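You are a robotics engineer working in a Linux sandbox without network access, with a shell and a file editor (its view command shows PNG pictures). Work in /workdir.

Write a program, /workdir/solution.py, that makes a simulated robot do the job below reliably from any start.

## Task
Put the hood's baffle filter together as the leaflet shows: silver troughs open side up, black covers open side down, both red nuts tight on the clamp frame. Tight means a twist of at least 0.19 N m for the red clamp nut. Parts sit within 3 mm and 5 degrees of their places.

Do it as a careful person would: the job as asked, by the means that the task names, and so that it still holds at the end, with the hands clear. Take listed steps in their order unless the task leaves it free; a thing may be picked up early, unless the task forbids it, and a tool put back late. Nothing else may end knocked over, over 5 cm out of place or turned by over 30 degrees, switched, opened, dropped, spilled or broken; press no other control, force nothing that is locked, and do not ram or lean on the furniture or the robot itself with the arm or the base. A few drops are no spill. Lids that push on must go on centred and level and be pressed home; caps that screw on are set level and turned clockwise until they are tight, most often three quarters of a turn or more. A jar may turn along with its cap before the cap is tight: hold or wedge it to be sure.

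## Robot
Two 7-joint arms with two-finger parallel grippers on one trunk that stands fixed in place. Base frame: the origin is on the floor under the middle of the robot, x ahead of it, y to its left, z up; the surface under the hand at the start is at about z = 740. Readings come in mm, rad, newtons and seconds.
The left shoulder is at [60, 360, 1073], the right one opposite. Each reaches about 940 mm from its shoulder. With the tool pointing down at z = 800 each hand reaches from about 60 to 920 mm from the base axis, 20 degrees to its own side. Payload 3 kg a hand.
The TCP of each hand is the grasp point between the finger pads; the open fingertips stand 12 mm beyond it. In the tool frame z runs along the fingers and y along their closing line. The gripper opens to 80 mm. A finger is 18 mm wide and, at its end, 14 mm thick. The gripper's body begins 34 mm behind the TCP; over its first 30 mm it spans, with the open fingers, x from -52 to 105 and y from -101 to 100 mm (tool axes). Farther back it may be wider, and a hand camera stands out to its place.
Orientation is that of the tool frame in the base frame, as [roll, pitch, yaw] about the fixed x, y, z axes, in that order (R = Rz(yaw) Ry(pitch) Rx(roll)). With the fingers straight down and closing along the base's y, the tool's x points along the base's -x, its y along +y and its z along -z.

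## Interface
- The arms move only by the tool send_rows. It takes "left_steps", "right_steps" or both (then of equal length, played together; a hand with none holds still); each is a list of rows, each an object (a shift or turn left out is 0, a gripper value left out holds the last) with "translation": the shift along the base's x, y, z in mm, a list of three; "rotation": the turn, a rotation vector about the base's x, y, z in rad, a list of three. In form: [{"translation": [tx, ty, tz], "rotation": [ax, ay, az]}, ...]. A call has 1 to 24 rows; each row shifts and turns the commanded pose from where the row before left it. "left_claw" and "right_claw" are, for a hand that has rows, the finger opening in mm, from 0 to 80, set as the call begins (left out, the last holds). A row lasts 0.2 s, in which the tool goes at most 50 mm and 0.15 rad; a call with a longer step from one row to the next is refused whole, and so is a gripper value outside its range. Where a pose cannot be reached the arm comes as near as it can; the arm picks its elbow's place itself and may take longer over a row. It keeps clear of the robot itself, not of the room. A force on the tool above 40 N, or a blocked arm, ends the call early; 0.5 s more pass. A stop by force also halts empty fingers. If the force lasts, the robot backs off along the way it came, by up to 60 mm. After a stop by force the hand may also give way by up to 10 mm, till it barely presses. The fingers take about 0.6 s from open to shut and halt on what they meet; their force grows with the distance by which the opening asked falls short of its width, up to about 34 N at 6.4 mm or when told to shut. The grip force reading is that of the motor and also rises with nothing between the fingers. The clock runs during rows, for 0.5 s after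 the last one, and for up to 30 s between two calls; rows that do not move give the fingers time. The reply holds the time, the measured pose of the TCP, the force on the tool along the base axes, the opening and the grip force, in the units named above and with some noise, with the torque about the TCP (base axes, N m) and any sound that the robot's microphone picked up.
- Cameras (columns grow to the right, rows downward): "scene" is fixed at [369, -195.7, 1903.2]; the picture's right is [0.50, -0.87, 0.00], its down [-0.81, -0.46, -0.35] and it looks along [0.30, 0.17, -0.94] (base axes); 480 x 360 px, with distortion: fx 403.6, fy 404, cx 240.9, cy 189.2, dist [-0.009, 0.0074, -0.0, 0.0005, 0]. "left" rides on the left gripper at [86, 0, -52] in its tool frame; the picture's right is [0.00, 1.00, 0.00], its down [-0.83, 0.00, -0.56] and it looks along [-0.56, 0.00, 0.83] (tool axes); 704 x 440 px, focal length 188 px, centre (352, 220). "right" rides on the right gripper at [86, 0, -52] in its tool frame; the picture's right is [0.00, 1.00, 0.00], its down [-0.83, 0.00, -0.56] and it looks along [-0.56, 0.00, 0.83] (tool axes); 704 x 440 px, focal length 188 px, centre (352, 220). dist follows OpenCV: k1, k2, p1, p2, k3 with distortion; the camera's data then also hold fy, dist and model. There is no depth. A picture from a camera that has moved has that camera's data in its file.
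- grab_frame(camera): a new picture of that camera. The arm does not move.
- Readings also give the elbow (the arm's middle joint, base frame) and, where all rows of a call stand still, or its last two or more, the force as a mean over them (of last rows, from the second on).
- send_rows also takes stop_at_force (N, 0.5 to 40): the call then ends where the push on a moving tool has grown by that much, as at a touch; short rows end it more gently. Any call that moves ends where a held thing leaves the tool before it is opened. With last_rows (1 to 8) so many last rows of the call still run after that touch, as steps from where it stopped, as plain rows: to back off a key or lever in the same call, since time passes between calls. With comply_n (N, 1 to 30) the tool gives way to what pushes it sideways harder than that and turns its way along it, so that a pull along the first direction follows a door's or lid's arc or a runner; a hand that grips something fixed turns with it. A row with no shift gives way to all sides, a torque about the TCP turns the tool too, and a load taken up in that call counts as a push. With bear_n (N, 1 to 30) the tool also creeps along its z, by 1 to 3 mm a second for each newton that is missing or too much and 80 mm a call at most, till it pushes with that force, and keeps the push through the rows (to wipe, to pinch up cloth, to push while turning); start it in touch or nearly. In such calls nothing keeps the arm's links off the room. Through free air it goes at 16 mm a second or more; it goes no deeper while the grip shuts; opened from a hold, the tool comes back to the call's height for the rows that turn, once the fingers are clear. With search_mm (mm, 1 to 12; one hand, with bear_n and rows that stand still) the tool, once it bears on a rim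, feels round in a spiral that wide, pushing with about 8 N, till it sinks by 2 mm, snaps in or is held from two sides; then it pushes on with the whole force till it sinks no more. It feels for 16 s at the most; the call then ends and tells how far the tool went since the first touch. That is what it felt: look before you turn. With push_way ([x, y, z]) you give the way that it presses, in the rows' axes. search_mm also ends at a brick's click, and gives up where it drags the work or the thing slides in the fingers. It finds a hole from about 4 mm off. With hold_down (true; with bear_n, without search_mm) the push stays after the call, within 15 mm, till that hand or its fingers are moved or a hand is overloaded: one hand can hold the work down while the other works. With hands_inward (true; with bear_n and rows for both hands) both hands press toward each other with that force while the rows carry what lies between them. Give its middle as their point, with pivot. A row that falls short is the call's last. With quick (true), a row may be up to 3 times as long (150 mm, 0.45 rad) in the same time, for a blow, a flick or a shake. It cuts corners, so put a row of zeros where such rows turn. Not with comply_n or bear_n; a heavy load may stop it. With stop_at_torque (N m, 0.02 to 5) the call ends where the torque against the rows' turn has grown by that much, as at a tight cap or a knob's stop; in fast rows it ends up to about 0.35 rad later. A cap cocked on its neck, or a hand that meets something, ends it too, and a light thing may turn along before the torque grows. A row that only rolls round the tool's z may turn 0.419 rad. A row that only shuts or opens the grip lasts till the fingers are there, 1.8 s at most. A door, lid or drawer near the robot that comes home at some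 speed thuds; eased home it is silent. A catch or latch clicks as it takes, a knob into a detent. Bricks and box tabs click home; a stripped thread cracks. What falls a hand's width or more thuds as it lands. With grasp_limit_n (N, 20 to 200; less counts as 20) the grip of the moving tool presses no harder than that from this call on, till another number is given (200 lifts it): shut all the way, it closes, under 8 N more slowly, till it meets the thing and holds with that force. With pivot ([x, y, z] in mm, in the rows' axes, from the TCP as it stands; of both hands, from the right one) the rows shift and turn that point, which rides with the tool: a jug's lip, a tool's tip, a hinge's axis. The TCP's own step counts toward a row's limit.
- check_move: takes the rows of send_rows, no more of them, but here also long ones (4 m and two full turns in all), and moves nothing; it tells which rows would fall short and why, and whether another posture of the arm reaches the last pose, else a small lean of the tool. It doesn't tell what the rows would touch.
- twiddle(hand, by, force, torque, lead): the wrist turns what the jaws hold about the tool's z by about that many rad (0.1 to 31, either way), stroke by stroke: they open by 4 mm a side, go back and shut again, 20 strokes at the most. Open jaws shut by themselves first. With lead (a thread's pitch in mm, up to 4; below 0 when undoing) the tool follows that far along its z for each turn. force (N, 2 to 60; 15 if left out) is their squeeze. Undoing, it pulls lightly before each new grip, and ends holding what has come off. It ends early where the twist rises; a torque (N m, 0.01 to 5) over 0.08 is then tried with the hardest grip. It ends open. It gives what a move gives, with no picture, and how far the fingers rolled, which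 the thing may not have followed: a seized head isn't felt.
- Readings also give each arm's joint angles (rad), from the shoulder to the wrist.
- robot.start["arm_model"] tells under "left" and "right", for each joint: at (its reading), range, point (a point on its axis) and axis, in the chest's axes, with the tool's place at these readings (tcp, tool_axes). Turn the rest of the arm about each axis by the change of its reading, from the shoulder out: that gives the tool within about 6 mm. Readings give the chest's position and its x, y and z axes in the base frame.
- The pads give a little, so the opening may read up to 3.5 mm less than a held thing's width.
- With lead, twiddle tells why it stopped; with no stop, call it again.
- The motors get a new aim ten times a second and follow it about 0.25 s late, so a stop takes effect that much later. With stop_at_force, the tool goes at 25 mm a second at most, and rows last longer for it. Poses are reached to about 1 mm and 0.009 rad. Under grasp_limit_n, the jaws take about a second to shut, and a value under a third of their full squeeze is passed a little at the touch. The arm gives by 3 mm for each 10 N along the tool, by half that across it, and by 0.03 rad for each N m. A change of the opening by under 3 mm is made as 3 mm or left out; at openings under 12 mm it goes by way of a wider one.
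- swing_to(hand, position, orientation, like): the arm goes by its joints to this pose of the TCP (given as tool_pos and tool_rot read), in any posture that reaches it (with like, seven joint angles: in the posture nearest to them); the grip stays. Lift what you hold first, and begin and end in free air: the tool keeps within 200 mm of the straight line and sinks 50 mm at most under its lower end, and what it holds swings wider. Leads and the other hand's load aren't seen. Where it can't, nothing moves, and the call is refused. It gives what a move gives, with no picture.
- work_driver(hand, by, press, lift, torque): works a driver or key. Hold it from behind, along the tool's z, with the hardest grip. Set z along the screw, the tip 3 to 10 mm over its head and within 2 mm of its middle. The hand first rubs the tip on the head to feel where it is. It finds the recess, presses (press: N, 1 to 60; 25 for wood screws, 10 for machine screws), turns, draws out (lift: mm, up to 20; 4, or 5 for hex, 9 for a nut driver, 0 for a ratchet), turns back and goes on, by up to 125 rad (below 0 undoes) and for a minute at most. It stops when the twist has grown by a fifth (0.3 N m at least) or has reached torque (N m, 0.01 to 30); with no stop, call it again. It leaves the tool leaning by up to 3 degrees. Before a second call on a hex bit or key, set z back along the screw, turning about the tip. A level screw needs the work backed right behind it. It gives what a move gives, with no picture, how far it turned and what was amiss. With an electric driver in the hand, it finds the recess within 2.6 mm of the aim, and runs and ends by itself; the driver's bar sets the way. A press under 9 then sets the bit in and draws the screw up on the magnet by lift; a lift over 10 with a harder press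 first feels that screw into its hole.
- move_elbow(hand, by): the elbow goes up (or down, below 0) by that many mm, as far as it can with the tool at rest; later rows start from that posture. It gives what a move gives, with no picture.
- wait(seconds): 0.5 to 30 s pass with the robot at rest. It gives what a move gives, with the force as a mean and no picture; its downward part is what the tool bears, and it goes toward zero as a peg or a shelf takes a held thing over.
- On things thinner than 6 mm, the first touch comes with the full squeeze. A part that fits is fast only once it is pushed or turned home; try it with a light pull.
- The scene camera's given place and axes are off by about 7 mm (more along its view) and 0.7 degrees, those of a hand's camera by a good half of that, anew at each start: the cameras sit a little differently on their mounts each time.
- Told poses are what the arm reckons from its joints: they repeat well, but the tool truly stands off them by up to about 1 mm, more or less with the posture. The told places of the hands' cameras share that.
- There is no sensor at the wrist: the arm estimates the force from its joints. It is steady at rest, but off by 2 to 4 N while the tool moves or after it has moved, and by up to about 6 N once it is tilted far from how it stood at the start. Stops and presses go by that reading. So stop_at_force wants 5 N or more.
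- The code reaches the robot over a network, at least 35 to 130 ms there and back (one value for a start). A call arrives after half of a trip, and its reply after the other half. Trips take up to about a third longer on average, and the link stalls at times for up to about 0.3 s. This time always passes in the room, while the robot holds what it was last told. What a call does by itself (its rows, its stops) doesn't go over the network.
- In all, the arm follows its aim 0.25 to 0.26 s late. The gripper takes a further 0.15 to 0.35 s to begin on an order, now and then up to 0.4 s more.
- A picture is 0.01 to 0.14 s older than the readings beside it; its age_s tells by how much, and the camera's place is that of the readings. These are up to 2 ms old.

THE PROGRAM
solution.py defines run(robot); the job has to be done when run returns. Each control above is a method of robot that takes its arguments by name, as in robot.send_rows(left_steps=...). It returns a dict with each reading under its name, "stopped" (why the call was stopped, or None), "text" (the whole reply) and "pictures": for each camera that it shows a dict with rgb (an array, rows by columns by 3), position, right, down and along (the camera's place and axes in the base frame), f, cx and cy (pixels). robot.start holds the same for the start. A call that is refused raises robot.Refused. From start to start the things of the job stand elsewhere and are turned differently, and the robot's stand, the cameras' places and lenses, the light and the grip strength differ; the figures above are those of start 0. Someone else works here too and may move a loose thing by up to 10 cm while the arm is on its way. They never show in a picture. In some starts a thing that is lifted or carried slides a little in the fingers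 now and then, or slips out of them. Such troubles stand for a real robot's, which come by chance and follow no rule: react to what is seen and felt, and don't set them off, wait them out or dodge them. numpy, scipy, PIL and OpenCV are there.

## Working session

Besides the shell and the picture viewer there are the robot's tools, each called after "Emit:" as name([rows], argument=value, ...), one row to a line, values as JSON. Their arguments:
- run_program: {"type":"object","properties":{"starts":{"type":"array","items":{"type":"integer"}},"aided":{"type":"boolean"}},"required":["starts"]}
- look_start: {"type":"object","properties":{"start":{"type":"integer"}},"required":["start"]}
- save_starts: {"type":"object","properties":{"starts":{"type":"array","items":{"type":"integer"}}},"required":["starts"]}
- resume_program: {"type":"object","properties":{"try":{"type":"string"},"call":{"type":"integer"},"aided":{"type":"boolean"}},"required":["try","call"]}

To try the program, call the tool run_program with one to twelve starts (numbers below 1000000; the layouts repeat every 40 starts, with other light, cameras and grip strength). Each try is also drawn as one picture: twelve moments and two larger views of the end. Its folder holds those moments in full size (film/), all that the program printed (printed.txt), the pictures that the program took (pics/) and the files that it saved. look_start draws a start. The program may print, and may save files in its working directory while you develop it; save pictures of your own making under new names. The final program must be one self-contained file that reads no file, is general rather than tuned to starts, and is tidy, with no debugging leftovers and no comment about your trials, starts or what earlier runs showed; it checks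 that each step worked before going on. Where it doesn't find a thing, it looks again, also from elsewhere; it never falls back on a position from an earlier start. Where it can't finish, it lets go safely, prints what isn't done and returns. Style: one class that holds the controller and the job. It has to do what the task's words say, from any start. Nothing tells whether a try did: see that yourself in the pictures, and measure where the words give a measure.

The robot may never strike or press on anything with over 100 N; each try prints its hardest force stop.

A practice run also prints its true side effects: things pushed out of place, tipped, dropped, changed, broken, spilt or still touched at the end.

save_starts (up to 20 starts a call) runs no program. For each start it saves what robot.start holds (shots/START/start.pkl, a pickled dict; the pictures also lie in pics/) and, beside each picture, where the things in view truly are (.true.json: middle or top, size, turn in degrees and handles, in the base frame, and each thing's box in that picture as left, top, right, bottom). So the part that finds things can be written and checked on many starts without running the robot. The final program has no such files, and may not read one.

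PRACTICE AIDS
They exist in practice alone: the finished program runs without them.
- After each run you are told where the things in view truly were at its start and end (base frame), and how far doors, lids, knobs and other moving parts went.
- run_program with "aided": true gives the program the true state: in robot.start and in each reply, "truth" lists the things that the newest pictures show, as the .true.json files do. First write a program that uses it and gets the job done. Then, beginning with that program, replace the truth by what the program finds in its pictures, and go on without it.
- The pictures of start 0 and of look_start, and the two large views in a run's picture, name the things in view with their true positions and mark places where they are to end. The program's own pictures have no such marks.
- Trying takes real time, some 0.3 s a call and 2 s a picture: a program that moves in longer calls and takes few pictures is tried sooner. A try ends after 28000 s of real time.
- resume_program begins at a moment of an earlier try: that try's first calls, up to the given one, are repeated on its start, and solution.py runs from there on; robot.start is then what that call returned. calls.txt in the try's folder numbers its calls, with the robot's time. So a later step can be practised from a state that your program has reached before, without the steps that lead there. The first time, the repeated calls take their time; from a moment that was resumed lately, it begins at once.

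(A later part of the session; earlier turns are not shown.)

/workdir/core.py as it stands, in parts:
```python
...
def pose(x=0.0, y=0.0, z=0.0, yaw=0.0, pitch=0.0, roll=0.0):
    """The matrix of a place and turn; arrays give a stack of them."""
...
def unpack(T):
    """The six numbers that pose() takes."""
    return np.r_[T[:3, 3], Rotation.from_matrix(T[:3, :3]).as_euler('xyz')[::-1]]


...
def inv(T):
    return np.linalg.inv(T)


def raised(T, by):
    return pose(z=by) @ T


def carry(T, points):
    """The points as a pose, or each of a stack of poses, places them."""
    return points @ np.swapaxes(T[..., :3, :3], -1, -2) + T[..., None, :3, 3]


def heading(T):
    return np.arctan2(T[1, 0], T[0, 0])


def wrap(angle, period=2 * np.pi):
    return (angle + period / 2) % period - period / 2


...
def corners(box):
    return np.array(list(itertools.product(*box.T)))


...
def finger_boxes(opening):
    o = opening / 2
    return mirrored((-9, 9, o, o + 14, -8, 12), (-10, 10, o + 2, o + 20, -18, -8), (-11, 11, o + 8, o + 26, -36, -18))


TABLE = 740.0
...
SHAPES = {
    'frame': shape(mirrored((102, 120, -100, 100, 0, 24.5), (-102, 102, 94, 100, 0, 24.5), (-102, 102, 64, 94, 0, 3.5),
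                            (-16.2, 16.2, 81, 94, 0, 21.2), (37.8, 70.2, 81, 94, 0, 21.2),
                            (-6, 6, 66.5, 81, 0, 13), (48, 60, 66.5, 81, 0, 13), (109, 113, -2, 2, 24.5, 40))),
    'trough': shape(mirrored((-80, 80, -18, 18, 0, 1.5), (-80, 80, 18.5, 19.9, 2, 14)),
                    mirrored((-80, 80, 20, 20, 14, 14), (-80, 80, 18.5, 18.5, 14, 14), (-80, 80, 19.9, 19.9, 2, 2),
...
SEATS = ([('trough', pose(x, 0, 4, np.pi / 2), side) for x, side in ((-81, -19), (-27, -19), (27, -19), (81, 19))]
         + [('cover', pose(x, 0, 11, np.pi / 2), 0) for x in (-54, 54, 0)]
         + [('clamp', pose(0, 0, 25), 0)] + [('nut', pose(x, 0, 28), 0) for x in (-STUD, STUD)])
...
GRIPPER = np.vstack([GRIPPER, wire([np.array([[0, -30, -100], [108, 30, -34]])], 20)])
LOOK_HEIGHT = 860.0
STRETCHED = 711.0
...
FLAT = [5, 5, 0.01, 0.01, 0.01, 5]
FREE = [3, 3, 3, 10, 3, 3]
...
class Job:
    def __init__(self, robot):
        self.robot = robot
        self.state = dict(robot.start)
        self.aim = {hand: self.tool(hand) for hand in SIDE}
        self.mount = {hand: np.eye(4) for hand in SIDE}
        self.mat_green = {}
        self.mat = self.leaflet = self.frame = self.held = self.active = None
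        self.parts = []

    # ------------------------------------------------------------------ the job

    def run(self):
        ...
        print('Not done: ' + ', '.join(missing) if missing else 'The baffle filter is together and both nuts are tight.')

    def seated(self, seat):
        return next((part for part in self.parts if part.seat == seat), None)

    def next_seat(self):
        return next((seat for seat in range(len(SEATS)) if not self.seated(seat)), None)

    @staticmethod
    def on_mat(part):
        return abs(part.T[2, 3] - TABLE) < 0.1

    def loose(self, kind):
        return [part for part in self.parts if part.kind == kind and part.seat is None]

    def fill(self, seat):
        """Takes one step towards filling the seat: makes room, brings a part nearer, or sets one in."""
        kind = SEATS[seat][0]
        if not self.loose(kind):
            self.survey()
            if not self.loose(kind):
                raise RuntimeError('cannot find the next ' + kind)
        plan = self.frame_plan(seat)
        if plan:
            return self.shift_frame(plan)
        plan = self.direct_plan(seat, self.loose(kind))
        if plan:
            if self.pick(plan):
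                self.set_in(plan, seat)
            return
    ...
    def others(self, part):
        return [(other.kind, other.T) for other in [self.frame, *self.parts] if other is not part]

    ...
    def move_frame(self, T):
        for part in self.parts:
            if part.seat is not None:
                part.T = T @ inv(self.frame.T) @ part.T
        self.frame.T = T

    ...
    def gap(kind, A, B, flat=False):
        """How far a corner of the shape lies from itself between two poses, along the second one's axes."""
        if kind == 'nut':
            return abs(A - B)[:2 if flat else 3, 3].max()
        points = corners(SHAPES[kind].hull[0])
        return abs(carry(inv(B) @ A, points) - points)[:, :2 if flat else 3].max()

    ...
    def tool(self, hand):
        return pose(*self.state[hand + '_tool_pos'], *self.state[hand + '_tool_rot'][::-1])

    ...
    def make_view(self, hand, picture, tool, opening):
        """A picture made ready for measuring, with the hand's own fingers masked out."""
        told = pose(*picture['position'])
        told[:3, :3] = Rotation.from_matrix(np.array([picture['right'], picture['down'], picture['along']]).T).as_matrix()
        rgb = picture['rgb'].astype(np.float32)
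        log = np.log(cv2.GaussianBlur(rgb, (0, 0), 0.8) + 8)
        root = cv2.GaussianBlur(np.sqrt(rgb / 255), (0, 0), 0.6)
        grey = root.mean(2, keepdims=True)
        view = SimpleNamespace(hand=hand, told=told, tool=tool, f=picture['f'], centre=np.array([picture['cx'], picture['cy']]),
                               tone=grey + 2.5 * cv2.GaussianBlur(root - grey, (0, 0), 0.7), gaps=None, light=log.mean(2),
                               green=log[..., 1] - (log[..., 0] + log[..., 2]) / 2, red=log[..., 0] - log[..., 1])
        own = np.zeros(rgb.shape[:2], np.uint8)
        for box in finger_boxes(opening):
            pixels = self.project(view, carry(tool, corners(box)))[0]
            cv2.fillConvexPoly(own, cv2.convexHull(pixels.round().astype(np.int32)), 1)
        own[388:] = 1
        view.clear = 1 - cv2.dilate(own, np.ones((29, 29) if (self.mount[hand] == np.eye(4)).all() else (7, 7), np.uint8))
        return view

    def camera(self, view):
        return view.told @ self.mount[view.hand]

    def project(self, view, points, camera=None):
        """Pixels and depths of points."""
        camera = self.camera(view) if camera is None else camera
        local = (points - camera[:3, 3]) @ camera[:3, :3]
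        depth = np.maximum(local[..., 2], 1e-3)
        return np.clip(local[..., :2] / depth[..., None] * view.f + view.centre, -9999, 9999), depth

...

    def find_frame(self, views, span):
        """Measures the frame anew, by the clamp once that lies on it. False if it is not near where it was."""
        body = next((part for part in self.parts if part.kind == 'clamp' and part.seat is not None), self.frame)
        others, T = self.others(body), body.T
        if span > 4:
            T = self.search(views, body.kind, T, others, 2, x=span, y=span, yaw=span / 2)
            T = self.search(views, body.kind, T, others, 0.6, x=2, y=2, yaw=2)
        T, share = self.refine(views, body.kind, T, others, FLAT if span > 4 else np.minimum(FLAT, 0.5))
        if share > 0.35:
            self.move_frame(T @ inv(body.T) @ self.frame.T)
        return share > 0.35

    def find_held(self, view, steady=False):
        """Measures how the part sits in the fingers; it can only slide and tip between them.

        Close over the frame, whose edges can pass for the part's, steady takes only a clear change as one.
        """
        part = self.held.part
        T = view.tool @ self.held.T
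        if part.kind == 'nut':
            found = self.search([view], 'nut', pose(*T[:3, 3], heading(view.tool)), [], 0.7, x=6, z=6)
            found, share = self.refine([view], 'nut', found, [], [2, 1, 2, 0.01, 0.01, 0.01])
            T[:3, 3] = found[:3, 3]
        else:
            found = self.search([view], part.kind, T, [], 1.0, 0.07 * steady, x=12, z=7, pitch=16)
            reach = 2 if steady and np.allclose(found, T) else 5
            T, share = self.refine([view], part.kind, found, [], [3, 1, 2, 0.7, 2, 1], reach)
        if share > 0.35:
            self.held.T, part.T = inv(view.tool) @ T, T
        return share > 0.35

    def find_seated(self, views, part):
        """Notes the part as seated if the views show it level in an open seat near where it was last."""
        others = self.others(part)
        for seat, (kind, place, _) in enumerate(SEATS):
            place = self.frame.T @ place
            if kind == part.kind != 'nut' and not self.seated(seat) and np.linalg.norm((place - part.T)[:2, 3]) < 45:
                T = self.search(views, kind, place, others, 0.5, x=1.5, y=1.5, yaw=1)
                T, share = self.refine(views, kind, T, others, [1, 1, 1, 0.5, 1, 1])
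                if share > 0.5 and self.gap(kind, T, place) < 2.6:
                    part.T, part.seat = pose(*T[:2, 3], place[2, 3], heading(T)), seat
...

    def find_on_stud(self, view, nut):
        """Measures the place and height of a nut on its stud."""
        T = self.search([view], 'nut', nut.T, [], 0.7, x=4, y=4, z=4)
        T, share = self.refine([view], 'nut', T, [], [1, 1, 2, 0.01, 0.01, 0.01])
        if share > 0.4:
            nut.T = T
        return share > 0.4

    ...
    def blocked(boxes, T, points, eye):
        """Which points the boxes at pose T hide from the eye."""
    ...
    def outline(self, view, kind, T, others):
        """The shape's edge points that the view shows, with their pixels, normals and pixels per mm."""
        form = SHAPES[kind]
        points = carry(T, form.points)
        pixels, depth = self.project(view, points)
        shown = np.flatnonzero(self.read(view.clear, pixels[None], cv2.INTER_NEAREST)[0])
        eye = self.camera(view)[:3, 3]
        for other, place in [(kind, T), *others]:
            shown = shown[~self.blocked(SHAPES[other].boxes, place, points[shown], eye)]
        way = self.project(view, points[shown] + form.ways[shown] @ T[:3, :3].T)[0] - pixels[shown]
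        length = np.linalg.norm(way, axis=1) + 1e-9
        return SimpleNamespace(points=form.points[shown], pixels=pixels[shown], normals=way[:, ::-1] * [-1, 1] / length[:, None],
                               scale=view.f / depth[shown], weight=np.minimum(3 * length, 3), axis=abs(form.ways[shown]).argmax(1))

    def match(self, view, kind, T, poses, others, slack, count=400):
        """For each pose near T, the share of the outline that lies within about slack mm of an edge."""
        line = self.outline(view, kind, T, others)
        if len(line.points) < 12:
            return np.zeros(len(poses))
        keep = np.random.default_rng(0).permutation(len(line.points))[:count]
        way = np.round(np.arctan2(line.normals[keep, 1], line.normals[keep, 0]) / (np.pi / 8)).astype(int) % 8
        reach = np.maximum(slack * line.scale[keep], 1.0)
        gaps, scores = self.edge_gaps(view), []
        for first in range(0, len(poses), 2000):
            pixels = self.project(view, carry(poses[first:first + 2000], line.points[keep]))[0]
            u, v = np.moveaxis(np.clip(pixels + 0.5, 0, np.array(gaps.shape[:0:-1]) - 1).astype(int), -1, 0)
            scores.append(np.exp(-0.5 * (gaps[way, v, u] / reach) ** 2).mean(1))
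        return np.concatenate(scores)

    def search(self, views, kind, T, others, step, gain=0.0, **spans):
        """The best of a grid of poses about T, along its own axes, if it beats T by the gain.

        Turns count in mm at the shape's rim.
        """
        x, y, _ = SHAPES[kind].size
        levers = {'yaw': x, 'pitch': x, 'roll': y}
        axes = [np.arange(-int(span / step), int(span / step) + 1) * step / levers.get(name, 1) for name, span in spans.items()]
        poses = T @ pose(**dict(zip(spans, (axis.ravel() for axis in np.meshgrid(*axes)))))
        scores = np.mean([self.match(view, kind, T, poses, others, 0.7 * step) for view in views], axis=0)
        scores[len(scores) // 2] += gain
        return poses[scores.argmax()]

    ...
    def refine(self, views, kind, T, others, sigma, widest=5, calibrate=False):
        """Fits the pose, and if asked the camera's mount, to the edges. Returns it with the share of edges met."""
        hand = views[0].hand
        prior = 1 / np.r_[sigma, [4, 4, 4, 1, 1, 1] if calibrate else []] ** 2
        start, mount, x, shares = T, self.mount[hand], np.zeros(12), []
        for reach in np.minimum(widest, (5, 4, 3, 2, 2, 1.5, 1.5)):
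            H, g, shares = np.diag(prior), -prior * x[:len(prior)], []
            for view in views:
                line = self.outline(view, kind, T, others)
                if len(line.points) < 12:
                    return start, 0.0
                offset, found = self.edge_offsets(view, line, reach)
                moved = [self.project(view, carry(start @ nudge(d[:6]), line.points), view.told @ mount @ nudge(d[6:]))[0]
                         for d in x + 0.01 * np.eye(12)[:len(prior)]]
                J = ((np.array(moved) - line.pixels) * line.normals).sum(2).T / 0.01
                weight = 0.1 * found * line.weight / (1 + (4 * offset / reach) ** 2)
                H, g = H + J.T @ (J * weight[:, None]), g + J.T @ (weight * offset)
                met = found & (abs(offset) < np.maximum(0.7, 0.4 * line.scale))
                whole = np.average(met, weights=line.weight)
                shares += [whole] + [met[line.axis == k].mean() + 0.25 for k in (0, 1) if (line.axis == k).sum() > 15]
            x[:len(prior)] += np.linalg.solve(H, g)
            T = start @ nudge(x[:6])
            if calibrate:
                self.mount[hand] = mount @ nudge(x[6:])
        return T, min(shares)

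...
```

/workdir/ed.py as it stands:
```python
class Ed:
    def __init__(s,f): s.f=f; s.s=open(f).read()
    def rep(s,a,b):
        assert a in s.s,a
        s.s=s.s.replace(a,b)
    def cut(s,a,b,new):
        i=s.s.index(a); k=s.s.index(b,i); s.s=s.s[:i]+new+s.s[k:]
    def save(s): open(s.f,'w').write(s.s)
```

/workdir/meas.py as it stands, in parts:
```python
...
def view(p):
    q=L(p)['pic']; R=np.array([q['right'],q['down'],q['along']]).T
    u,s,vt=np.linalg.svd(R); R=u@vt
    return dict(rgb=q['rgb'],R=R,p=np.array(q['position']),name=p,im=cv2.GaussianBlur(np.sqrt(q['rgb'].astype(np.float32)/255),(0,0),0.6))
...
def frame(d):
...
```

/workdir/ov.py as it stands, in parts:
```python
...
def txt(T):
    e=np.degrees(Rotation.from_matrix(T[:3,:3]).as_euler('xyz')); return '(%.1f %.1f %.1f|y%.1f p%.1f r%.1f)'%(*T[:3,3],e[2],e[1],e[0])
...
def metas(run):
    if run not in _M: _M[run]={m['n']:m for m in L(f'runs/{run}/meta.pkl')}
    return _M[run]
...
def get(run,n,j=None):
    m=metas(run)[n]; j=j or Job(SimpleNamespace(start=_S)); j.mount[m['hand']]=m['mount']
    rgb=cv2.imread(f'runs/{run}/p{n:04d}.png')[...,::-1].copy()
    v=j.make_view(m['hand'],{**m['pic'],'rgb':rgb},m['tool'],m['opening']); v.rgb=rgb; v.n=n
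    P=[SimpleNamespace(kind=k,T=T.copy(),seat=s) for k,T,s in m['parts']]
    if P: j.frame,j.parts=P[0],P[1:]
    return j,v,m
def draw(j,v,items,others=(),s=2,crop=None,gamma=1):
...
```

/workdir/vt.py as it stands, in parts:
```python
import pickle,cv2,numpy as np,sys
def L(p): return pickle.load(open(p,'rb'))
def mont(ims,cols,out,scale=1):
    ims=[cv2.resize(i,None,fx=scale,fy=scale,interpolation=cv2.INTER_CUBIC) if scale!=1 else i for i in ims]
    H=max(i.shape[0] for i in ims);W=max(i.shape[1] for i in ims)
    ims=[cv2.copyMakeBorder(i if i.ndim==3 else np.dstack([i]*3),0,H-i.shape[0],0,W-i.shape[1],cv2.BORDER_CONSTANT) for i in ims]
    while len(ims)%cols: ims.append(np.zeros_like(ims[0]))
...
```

```bash
cd /workdir && python - <<'E'
from ed import Ed
e=Ed('core.py')
e.rep("""        for box in finger_boxes(opening):
            pixels = self.project(view, carry(tool, corners(box)))[0]
            cv2.fillConvexPoly(own, cv2.convexHull(pixels.round().astype(np.int32)), 1)
        own[388:] = 1
        view.clear = 1 - cv2.dilate(own, np.ones((29, 29) if (self.mount[hand] == np.eye(4)).all() else (7, 7), np.uint8))
""","""        for box in [*finger_boxes(opening), PALM]:
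            pixels = self.project(view, carry(tool, corners(box)))[0]
            cv2.fillConvexPoly(own, cv2.convexHull(pixels.round().astype(np.int32)), 1)
        margin = (61, 29) if (self.mount[hand] == np.eye(4)).all() else (7, 7)
        view.clear = 1 - cv2.dilate(own, np.ones(margin, np.uint8))
""")
e.rep("LOOK_HEIGHT = 860.0","PALM = np.array([[-52, -101, -64], [17, 101, -34.5]])\nLOOK_HEIGHT = 860.0")
e.save()
E
cat > t1.py <<'E'
from ov import *
import sys,time
for run in ('022_start2','022_start3','022_start26'):
  M=metas(run); out=[]; prev=None
  for n in sorted(M):
    m=M[n]; first=m['held'] and not prev; prev=m['held']
    if not first or m['held'][0] not in('trough','cover','clamp'): continue
    j,v,m=get(run,n); k=m['held'][0]; T0=v.tool@m['held'][1]; t0=time.time()
    F=j.search([v],k,T0,[],1.0,x=12,z=7,pitch=16); T1,s1=j.refine([v],k,F,[],[3,1,2,.7,2,1])
    G=j.search([v],k,F,[],.5,y=1.5,yaw=1.5,z=2,roll=1,pitch=1); T2,s2=j.refine([v],k,G,[],[3,1,2,.7,2,1],2)
    t1=time.time()
    R=[j.refine([v],k,F@pose(0,y,z),[],[3,1,2,3,2,1],3) for y in(-1,0,1) for z in (-1.5,0,1.5)]; T3,s3=max(R,key=lambda r:r[1])
    f=lambda T:'%5.1f %4.1f %4.1f|%4.1f %4.1f %4.1f'%(*unpack(inv(T0)@T)[:3],*np.degrees(unpack(inv(T0)@T)[3:]))
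    print(run[4:],n,k[:2],'A',f(T1),'%.2f'%s1,' B',f(T2),'%.2f'%s2,' C',f(T3),'%.2f'%s3)
print(t1-t0,time.time()-t1)
E
python t1.py
```

```text
start2 67 tr A   0.2  0.0  0.8| 0.5  0.2  0.0 0.89  B   0.2 -0.0  0.8| 0.5  0.1  0.0 0.90  C   0.2 -0.0  0.7| 0.5  0.1 -0.1 0.90
start2 94 tr A  -0.2 -0.1  0.3| 0.3  0.7 -0.0 0.73  B   0.1  0.0  0.5| 0.7  0.0  0.0 0.87  C  -0.5 -0.5 -0.6|-0.0  1.0 -0.1 0.84
start2 124 tr A  -1.0 -0.9 -1.6| 0.3  0.3  0.0 0.79  B  -1.1 -1.5 -2.4| 0.7 -0.2 -1.4 0.81  C  -1.0 -0.9 -1.7| 0.4  0.2  0.4 0.86
start2 174 tr A   0.8  0.1  0.5| 0.3 -0.3 -0.0 0.83  B   0.7 -0.0  0.2| 0.4 -0.5 -0.0 0.83  C   1.0  0.1  0.4| 0.3 -0.2 -0.4 0.83
start2 218 tr A   1.0  0.8 -2.4| 0.1  0.5 -0.0 0.84  B   1.0  0.9 -2.0| 0.3  0.1 -0.0 0.86  C   1.0  0.8 -2.2| 0.2  0.4 -0.1 0.87
start3 71 tr A  -0.1  0.4  0.3| 0.0  0.1 -0.0 0.92  B  -0.1  0.8 -0.3| 0.2  0.3  1.4 0.92  C  -0.1  0.5  0.1| 0.1  0.2  0.3 0.92
start3 97 tr A   0.3  0.1  1.1| 0.1 -1.0 -0.0 0.76  B  -0.2 -0.7 -0.0|-0.3 -0.4 -0.0 0.90  C  -0.2 -0.7 -0.2|-0.3 -0.5 -0.1 0.90
start3 124 tr A  -0.1 -0.4 -0.0|-0.0  0.3  0.0 0.99  B  -0.1 -0.5  0.1|-0.1  0.2 -0.0 0.99  C   0.0 -0.6  0.2|-0.0  0.2 -0.4 0.99
start3 157 tr A   3.3 -0.2 -1.5| 0.1 -0.7  0.0 0.54  B   2.5 -0.1 -0.3|-1.1 -1.0 -1.4 0.73  C   2.1 -0.5 -1.2|-0.1 -0.1 -0.3 0.80
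start3 234 tr A   2.3  0.5 -2.7|-0.1  0.9 -0.1 0.64  B   2.6  1.4 -1.8|-0.5  0.1 -1.4 0.78  C   3.3 -0.8 -2.5|-0.3  0.2 -0.4 0.76
start3 263 co A   0.6  0.4 -0.8| 0.0 -0.6  0.0 0.92  B   0.8  0.2 -1.4| 0.2 -1.0  0.0 0.86  C   0.5  0.5 -0.6|-0.0 -0.5  0.3 0.96
start3 292 co A  -1.8 -0.7 -4.0| 0.6  2.5  0.0 0.76  B  -1.7 -1.0 -3.7| 0.6  2.3 -1.4 0.79  C  -1.8 -0.7 -3.9| 0.5  2.4 -0.1 0.78
start3 321 co A   1.0  1.0 -3.4| 0.3 -1.9 -0.0 0.78  B   1.1  1.1 -3.3| 0.4 -1.7  0.0 0.78  C   0.9  1.3 -2.7| 0.2 -1.4  0.1 0.81
start26 47 tr A  -0.3  0.6 -0.0|-0.4  0.3 -0.0 0.72  B  -0.1  1.1  0.7|-0.0 -0.1 -0.0 0.96  C  -0.1  1.1  0.6| 0.0 -0.2 -0.3 0.97
start26 77 tr A   0.6 -0.2  0.3|-0.1  0.3 -0.0 0.80  B   0.7 -0.6  0.9|-0.7 -0.4  1.4 0.77  C   0.6 -0.4  0.7|-0.3  0.1 -0.1 0.80
start26 107 tr A  -0.5 -0.3 -2.6|-0.3 -0.4 -0.0 0.78  B  -0.1  1.4 -0.1|-0.3 -0.2 -1.3 0.90  C  -0.0  0.9 -0.9| 0.3 -1.0 -0.2 0.89
start26 157 tr A  -0.8  0.5  0.3|-0.2 -0.1 -0.0 0.71  B   0.5 -0.0 -1.2| 0.3 -0.6  1.4 0.58  C   0.6 -0.0 -0.9| 0.4 -0.8 -0.1 0.69
start26 206 co A  -0.2  0.4 -1.6| 0.1 -0.4 -0.0 0.97  B  -0.2  0.5 -1.5| 0.1 -0.4 -0.0 0.96  C  -0.2  0.5 -1.6| 0.1 -0.5  0.0 0.97
start26 234 co A   0.3 -0.2 -1.5|-0.3 -0.2  0.0 0.99  B   0.3 -0.1 -1.3|-0.3 -0.2  1.5 0.98  C   0.3 -0.3 -1.6|-0.2 -0.2 -0.3 1.00
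start26 260 co A   0.3 -0.1 -1.9|-0.3  0.7 -0.0 0.94  B   0.3 -0.5 -1.5|-0.3  0.6 -2.9 0.97  C   0.3 -0.2 -1.7|-0.3  0.6 -0.3 0.96
start26 288 cl A  -0.3  0.3  0.3|-0.1 -0.0 -0.2 0.87  B   0.1  0.4  0.3|-0.2 -0.0 -0.2 0.90  C   0.0  0.4  0.3|-0.2 -0.0 -0.2 0.90
0.5825936794281006 0.24586009979248047
```

```bash
cd /workdir && cat > t1.py <<'E'
from ov import *
KIND={'filter frame':'frame','silver trough':'trough','black cover':'cover','clamp frame':'clamp','red clamp nut':'nut'}
import sys
for run in sys.argv[1:]:
  M=metas(run); prev=None; line=[]
  for n in sorted(M):
    m=M[n]
    if not m['held']:
        if line: print(run[4:],' '.join(line[:7])); line=[]
        continue
    k,H=m['held']; T=m['tool']@H; c=carry(T,np.array([[0,0,SHAPES[k].size[2]/2]]))[0]
    L_=[t for t in m['truth'] or [] if KIND.get(t['name'])==k]
    if not L_: continue
    t=min(L_,key=lambda t:np.linalg.norm(c-t['centre']))
    p=carry(inv(m['tool']),np.array([t['centre']]))[0]
    if not line: c0=carry(H,np.array([[0,0,SHAPES[k].size[2]/2]]))[0]; line=['%d%s'%(n,k[:2])]
    d=p-c0; line.append('[%.0f %.0f %.0f t%d]'%(*d,t['tilt']))
E
python t1.py 021_start0 021_start10 | sed 's/-0/0/g' | cut -c1-120 | awk 'NR<=8 || NR>33'
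```

```text
start0 47tr [-1 -1 1 t0] [-1 -1 0 t1] [0 -1 0 t0] [0 -1 0 t0] [0 -1 1 t1]
start0 72tr [-1 0 0 t0] [0 -1 0 t1] [0 -1 1 t0] [0 -1 1 t1] [0 -2 0 t1] [-1 -1 0 t0]
start0 99tr [0 0 -1 t0] [0 -1 0 t1] [-1 -1 0 t0] [-1 -1 1 t0] [0 -1 0 t0]
start0 126tr [0 1 -1 t1] [0 0 -1 t2] [0 0 0 t2] [0 1 0 t2] [0 0 0 t2] [0 0 0 t2]
start0 155co [0 0 0 t0] [0 1 0 t1] [0 0 0 t1] [-1 0 0 t1]
start0 177co [0 -1 -2 t0] [0 -1 -3 t3] [0 -1 -2 t3] [0 -1 -2 t3] [1 -1 -2 t3] [0 -1 -3 t3]
start0 220co [1 0 -4 t0] [1 -1 -4 t1] [1 0 -4 t1] [1 -1 -4 t1] [1 0 -4 t0] [1 0 -4 t1]
start0 281co [0 0 -3 t0] [0 -1 -2 t3] [-1 -1 -3 t3] [0 -1 4 t2] [0 -1 3 t1] [0 0 3 t1]
start0 1350co [-1 -1 0 t0] [0 -1 -1 t1] [0 0 -2 t5] [0 0 -3 t5] [0 0 -3 t5] [-1 -1 -4 t5]
start0 1449co [-1 0 0 t0]
start10 48tr [-1 -2 0 t0] [0 -1 0 t1] [-1 0 25 t0]
start10 95tr [0 1 0 t0] [0 1 0 t0] [0 0 0 t0] [0 1 0 t0] [0 1 0 t0] [0 1 0 t0]
start10 165tr [1 1 0 t0] [0 1 0 t0] [0 1 0 t0] [0 1 0 t0] [1 1 0 t0] [1 1 0 t0]
start10 232tr [0 3 0 t0] [0 3 1 t4] [1 4 0 t6] [1 2 -2 t7] [1 3 -2 t7] [0 3 -2 t6]
```

```bash
cd /workdir && cat > t1.py <<'E'
from ov import *
run='022_start3'; ns=[n for n in sorted(metas(run)) if 338<n<=343]; print(ns)
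V=[get(run,n) for n in ns]; j=V[-1][0]; vs=[v for _,v,_ in V]
part=[p for p in j.parts if p.kind=='cover' and p.seat is None][0]
j.find_frame(vs,16); place=j.frame.T@SEATS[6][1]; oth=j.others(part)
T=j.search(vs,'cover',place,oth,.5,x=1.5,y=1.5,yaw=1); T,s=j.refine(vs,'cover',T,oth,[1,1,1,.5,1,1]); print(txt(inv(place)@T),s)
ims=[draw(j,v,[('cover',T)],oth,s=3,crop=(220,50,490,340),gamma=.6) for v in vs]
cv2.imwrite('v/a.png',np.hstack(ims)[...,::-1])
E
python t1.py
```

```text
[341, 343]
(0.4 -0.2 -0.6|y-0.1 p-0.2 r0.0) 0.4772727272727273
```

View /workdir/v/a.png

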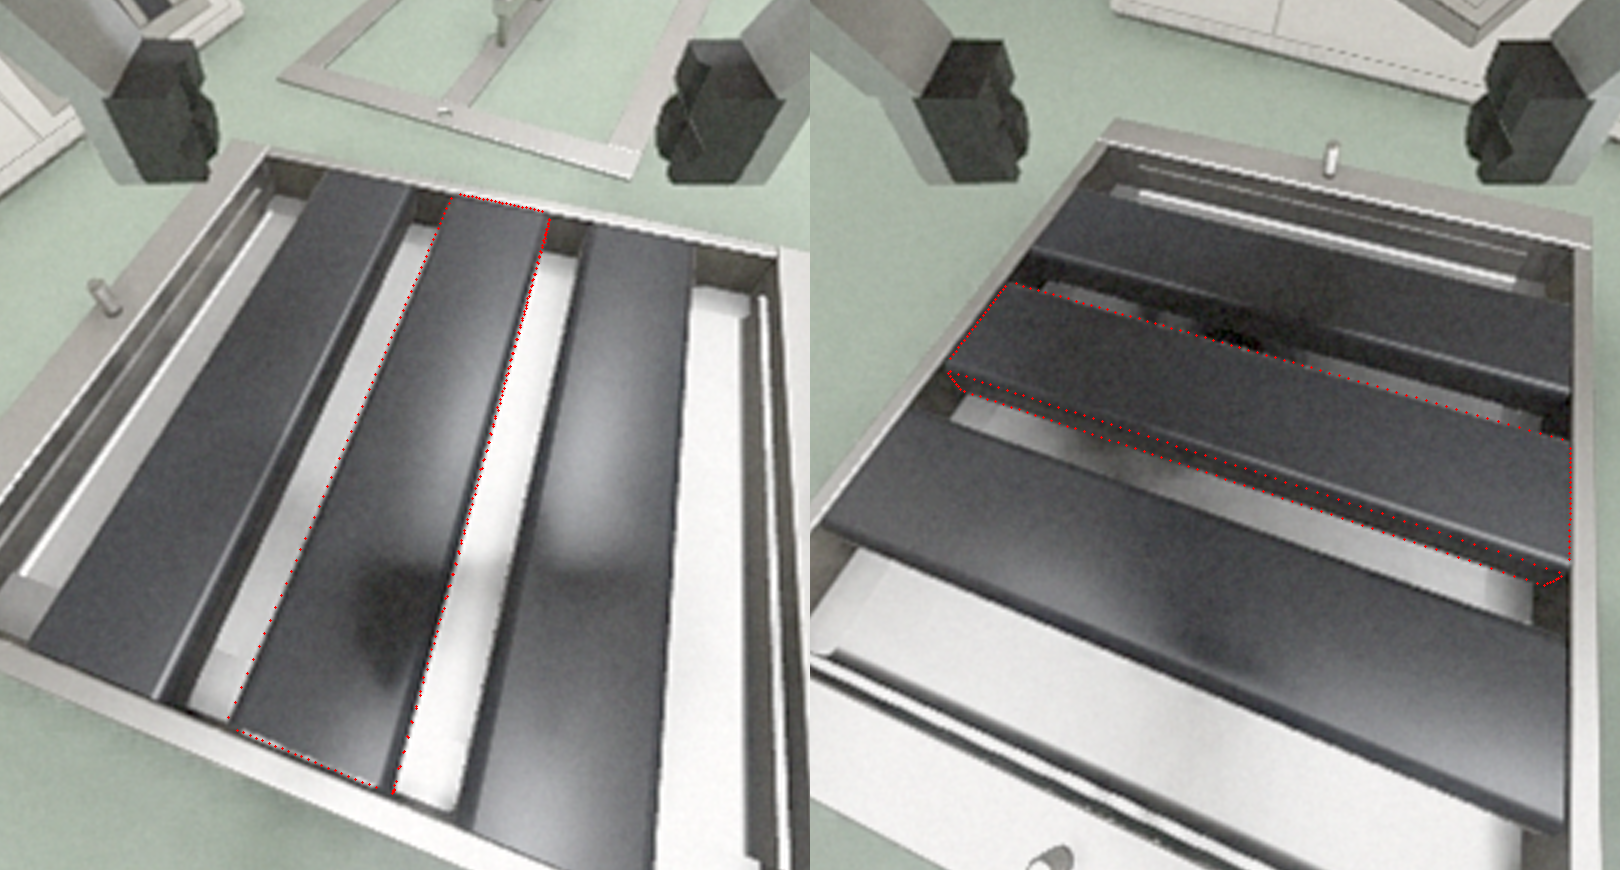

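```bash
cd /workdir && cp core.py core_022.py && python - <<'E'
from ed import Ed
e=Ed('core.py')
e.cut("    def find_frame(self, views, span):","    def find_on_stud(",'''    def find_frame(self, views, span):
        """Measures the frame anew, by the clamp once that lies on it. False if it is not near where it was."""
        body = next((part for part in self.parts if part.kind == 'clamp' and part.seat is not None), self.frame)
        others, T = self.others(body), body.T
        if span > 4:
            T = self.search(views, body.kind, T, others, 2, x=span, y=span, yaw=span / 2)
        T = self.search(views, body.kind, T, others, 0.7, x=2.2, y=2.2, z=1.5, yaw=1.5)
        T, share = self.refine(views, body.kind, T, others, [3, 3, 0.5, 0.2, 0.2, 3], 3)
        if share > 0.35:
            self.move_frame(level(T, body.T[2, 3]) @ inv(body.T) @ self.frame.T)
        return share > 0.35

    def find_held(self, view, first=False):
        """Measures how the part sits in the fingers. After the first look it can only slide and tip between them."""
        part = self.held.part
        others = [(kind, raised(T, 2)) for kind, T in self.others(part)]
        T = view.tool @ self.held.T
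        if part.kind == 'nut':
            found = self.search([view], 'nut', pose(*T[:3, 3], heading(view.tool)), [], 0.7, x=6, z=6)
            found, share = self.refine([view], 'nut', found, [], [2, 1, 2, 0.01, 0.01, 0.01])
            T[:3, 3] = found[:3, 3]
        else:
            starts = itertools.product((0, -1, 1), (0, -1.5, 1.5)) if first else [(0, 0)]
            sigma = [2, 1, 0.2, 1, 0.25, 1] if first else [1, 0.05, 0.1, 0.05, 0.2, 0.05]
            T, share = max((self.refine([view], part.kind, T @ pose(x, y), others, sigma, 3) for y, x in starts), key=lambda fit: fit[1])
            slid = self.search([view], part.kind, T, others, 1.0, 0.05, x=12, z=7, pitch=16)
            if not np.allclose(slid, T):
                slid, better = self.refine([view], part.kind, slid, others, [2, sigma[1], 1, 0.05, 1, sigma[5]], 3)
                T, share = (slid, better) if better > share + 0.12 else (T, share)
        if share > 0.35:
            self.held.T, part.T = inv(view.tool) @ T, T
        return share > 0.35

    def open_places(self, part):
        """The open seats for the part's kind, with their poses turned the way that it lies."""
        places = [(seat, self.frame.T @ place) for seat, (kind, place, _) in enumerate(SEATS)
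                  if kind == part.kind != 'nut' and not self.seated(seat)]
        return [(seat, T @ pose(yaw=np.pi * (T[:3, 0] @ part.T[:3, 0] < 0))) for seat, T in places]

    def find_seated(self, views, part, least):
        """Notes the part as seated if the views show it level in an open seat near where it was last."""
        others = self.others(part)
        for seat, place in self.open_places(part):
            if np.linalg.norm((place - part.T)[:2, 3]) < 25:
                T = self.search(views, part.kind, place, others, 0.5, x=1.5, y=1.5, yaw=1)
                T, share = self.refine(views, part.kind, T, others, [1, 1, 1, 0.5, 1, 1])
                if share > least and self.gap(part.kind, T, place) < 2.6:
                    part.T, part.seat = level(T, place[2, 3]), seat
                    return True
        return False

    def find_fallen(self, views, part):
        """Looks for the part in any pose near its last one, among the edges that nothing else accounts for."""
        form, others = SHAPES[part.kind], self.others(part)
        views = [self.unexplained(view, others) for view in views]
        keep = self.dice.permutation(len(form.points))[:60]
        poses = self.landings(part, 120000)
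        for slack, survivors in ((5, 400), (4, 400), (3, 200), (2.2, 100), (1.6, 60), (1.2, 30), (1, 12)):
            scores = sum(self.match(view, poses.reshape(-1, 4, 4), form.points[keep], form.ways[keep], slack) for view in views)
            scores = scores.reshape(len(poses), -1)
            poses = poses[np.arange(len(poses)), scores.argmax(1)][np.argsort(-scores.max(1))[:survivors]]
            x, y, z, yaw, pitch, roll = self.dice.normal(size=(6, survivors, 16000 // survivors)) * slack * 0.6
            steps = pose(2 * x, y, z, yaw / form.size[0], pitch / form.size[0], roll / form.size[1])
            steps[:, 0] = np.eye(4)
            poses = poses[:, None] @ steps
        starts = [*poses[:, 0], *(place for _, place in self.open_places(part))]
        fits = [self.refine(views, part.kind, T, others, FREE, 3)[0] for T in starts]
        scores = [np.mean([self.shown(view, part.kind, T, T[None], others, 0.8) for view in views]) for T in fits]
        T = fits[np.argmax(scores)]
        if self.gap(part.kind, T, level(T, TABLE)) < 3 and T[2, 2] > 0.98:
            T = self.refine(views, part.kind, level(T, TABLE), others, FLAT, 3)[0]
        if max(scores) > 0.4:
            part.T = T
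        return max(scores) > 0.4

    def landings(self, part, n):
        """Random poses in which the part may have come to rest; most are nearly level."""
        form, dice = SHAPES[part.kind], self.dice
        x, y, _, yaw = unpack(part.T)[:4]
        spread = dice.choice([0.3, 1], n)
        roll = dice.choice([0, 0, 0, 0, 1, -1, 2], n) * np.pi / 2 + dice.choice([0, 0.4], n) * dice.normal(size=n)
        T = pose(dice.normal(x, 40 * spread), dice.normal(y, 40 * spread), 0, dice.normal(yaw, 0.4 * spread),
                 dice.choice([0, 0.2, 0.2], n) * dice.normal(size=n), roll) @ pose(z=-form.size[2] / 2)
        lowest = carry(T, corners(form.hull[0]))[..., 2].min(1)
        return raised(T, TABLE - lowest + dice.choice([0, 32], n) * dice.random(n))[:, None]

    def unexplained(self, view, known):
        """A copy of the view without the edges of the known things."""
        mask = np.zeros_like(view.clear)
        for kind, T in known:
            u, v = self.outline(view, kind, T, known).pixels.astype(int).T
            mask[v, u] = 1
        view = SimpleNamespace(**vars(view))
        view.gaps = self.edge_gaps(view.tone, view.clear > cv2.dilate(mask, np.ones((5, 5), np.uint8)))
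        return view

''')
e.cut("    @staticmethod\n    def edge_gaps(view):","    @staticmethod\n    def blocked(",'''    @staticmethod
    def edge_gaps(tone, where):
        """For eight directions of the normal, each pixel's distance to the nearest such edge."""
        gx, gy = (cv2.Sobel(tone, -1, *d) / 8 for d in ((1, 0), (0, 1)))
        xx, xy, yy = (cv2.GaussianBlur((a * b).sum(2), (0, 0), 1.2) for a, b in ((gx, gx), (gx, gy), (gy, gy)))
        normal = np.arctan2(2 * xy, xx - yy) / 2
        cos, sin = np.cos(normal), np.sin(normal)
        slope = np.linalg.norm(gx * cos[..., None] + gy * sin[..., None], axis=2) * 4000
        floor = max(60, 3 * np.median(slope))
        edges = cv2.Canny((slope * cos).astype(np.int16), (slope * sin).astype(np.int16), floor, 1.8 * floor, L2gradient=True)
        masks = [(edges > 0) & where & (abs(wrap(normal - k * np.pi / 8, np.pi)) < 0.33) for k in range(8)]
        return np.array([cv2.distanceTransform(1 - mask.astype(np.uint8), cv2.DIST_L2, 5) for mask in masks])

''')
e.cut("    def match(self, view, kind, T, poses","    def search(",'''    def match(self, view, poses, points, ways, slack):
        """For each pose, the share of these edge points that lie within about slack mm of a like edge in the view."""
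        local = (inv(self.camera(view)) @ poses)[:, :3].astype(np.float32)
        points, ways = np.c_[points, np.ones(len(points))].T.astype(np.float32), ways.T.astype(np.float32)
        scores, (_, rows, columns) = [], view.gaps.shape
        for T in np.array_split(local, len(local) // 500 + 1):
            (x, y, z), (dx, dy, dz) = np.moveaxis(T @ points, 1, 0), np.moveaxis(T[..., :3] @ ways, 1, 0)
            scale = view.f / np.maximum(z, 1)
            way = np.rint(np.arctan2(dx * z - x * dz, y * dz - dy * z) * (8 / np.pi)).astype(int) % 8
            u = np.clip(x * scale + (view.centre[0] + 0.5), 0, columns - 1).astype(int)
            v = np.clip(y * scale + (view.centre[1] + 0.5), 0, rows - 1).astype(int)
            scores.append(np.exp(-0.5 * (view.gaps[way, v, u] / np.maximum(slack * scale, 1)) ** 2).mean(1))
        return np.concatenate(scores)

    def shown(self, view, kind, T, poses, others, slack):
        """The match of poses near T, on the part of the outline that can be seen at T."""
        line = self.outline(view, kind, T, others)
        if len(line.points) < 12:
            return np.zeros(len(poses))
        keep = self.dice.permutation(len(line.points))[:300]
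        return self.match(view, poses, line.points[keep], line.ways[keep], slack)

''')
e.rep("[self.match(view, kind, T, poses, others, 0.7 * step) for view in views]","[self.shown(view, kind, T, poses, others, 0.7 * step) for view in views]")
e.rep("""        return SimpleNamespace(points=form.points[shown], pixels=pixels[shown], normals=way[:, ::-1] * [-1, 1] / length[:, None],
                               scale=view.f / depth[shown], weight=np.minimum(3 * length, 3), axis=abs(form.ways[shown]).argmax(1))
""","""        return SimpleNamespace(points=form.points[shown], ways=form.ways[shown], pixels=pixels[shown], scale=view.f / depth[shown],
                               normals=way[:, ::-1] * [-1, 1] / length[:, None], weight=np.minimum(3 * length, 3))
""")
e.rep("""                shares += [whole] + [met[line.axis == k].mean() + 0.25 for k in (0, 1) if (line.axis == k).sum() > 15]
""","""                axis = abs(line.ways).argmax(1)
                shares += [whole] + [met[axis == k].mean() + 0.25 for k in (0, 1) if (axis == k).sum() > 15]
""")
e.rep(" gaps=None, light="," light=")
e.rep("""        view.clear = 1 - cv2.dilate(own, np.ones(margin, np.uint8))
""","""        view.clear = 1 - cv2.dilate(own, np.ones(margin, np.uint8))
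        view.gaps = self.edge_gaps(view.tone, view.clear > 0)
""")
e.rep("""def wrap(angle""",'''def level(T, z):
    """The pose laid level at that height."""
    return pose(T[0, 3], T[1, 3], z, heading(T))


def wrap(angle''')
e.rep("        self.parts = []\n\n","        self.parts = []\n        self.dice = np.random.default_rng(0)\n\n")
e.save()
E
cat > t2.py <<'E'
from ov import *
import sys,time
def case(run,last,k=5,show=True):
    M=metas(run); ns=[n for n in sorted(M) if n<=last][-k:]
    V=[get(run,n) for n in ns]; j=V[-1][0]; vs=[v for _,v,_ in V]; m=V[-1][2]
    part=[p for p in j.parts if p.seat is None and not j.on_mat(p)][-1]; t0=time.time(); T0=part.T
    ok=j.find_fallen(vs,part); c=carry(part.T,np.array([[0,0,SHAPES[part.kind].size[2]/2]]))[0]
    t=min(m['truth'],key=lambda t:np.linalg.norm(c-t['centre']))
    print(run,ok,txt(T0),txt(part.T),(c-t['centre']).round(1),t['name'],t['yaw'],t['tilt'],'%.1fs'%(time.time()-t0))
    return [draw(j,v,[(part.kind,part.T)],j.others(part),s=1) for v in vs]
if __name__=='__main__':
    for run in ('022_start0','022_start10','022_start30'): case(run,999)
E
python t2.py
```

```text
022_start0 True (484.5 56.3 784.4|y125.3 p0.2 r-0.0) (483.3 56.8 740.0|y125.2 p0.0 r0.0) [-0.7  0.8  0. ] silver trough 36.0 0 5.0s
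022_start10 True (656.6 56.6 793.2|y90.0 p-0.2 r0.4) (648.4 86.7 758.2|y89.1 p-12.8 r0.2) [0.4 0.2 0.1] silver trough 0.0 13 4.6s
022_start30 True (543.0 345.9 792.8|y8.9 p-0.0 r-0.1) (525.7 361.7 740.0|y18.0 p0.0 r0.0) [-0.3  0.7  0. ] silver trough -71.0 0 4.2s
```

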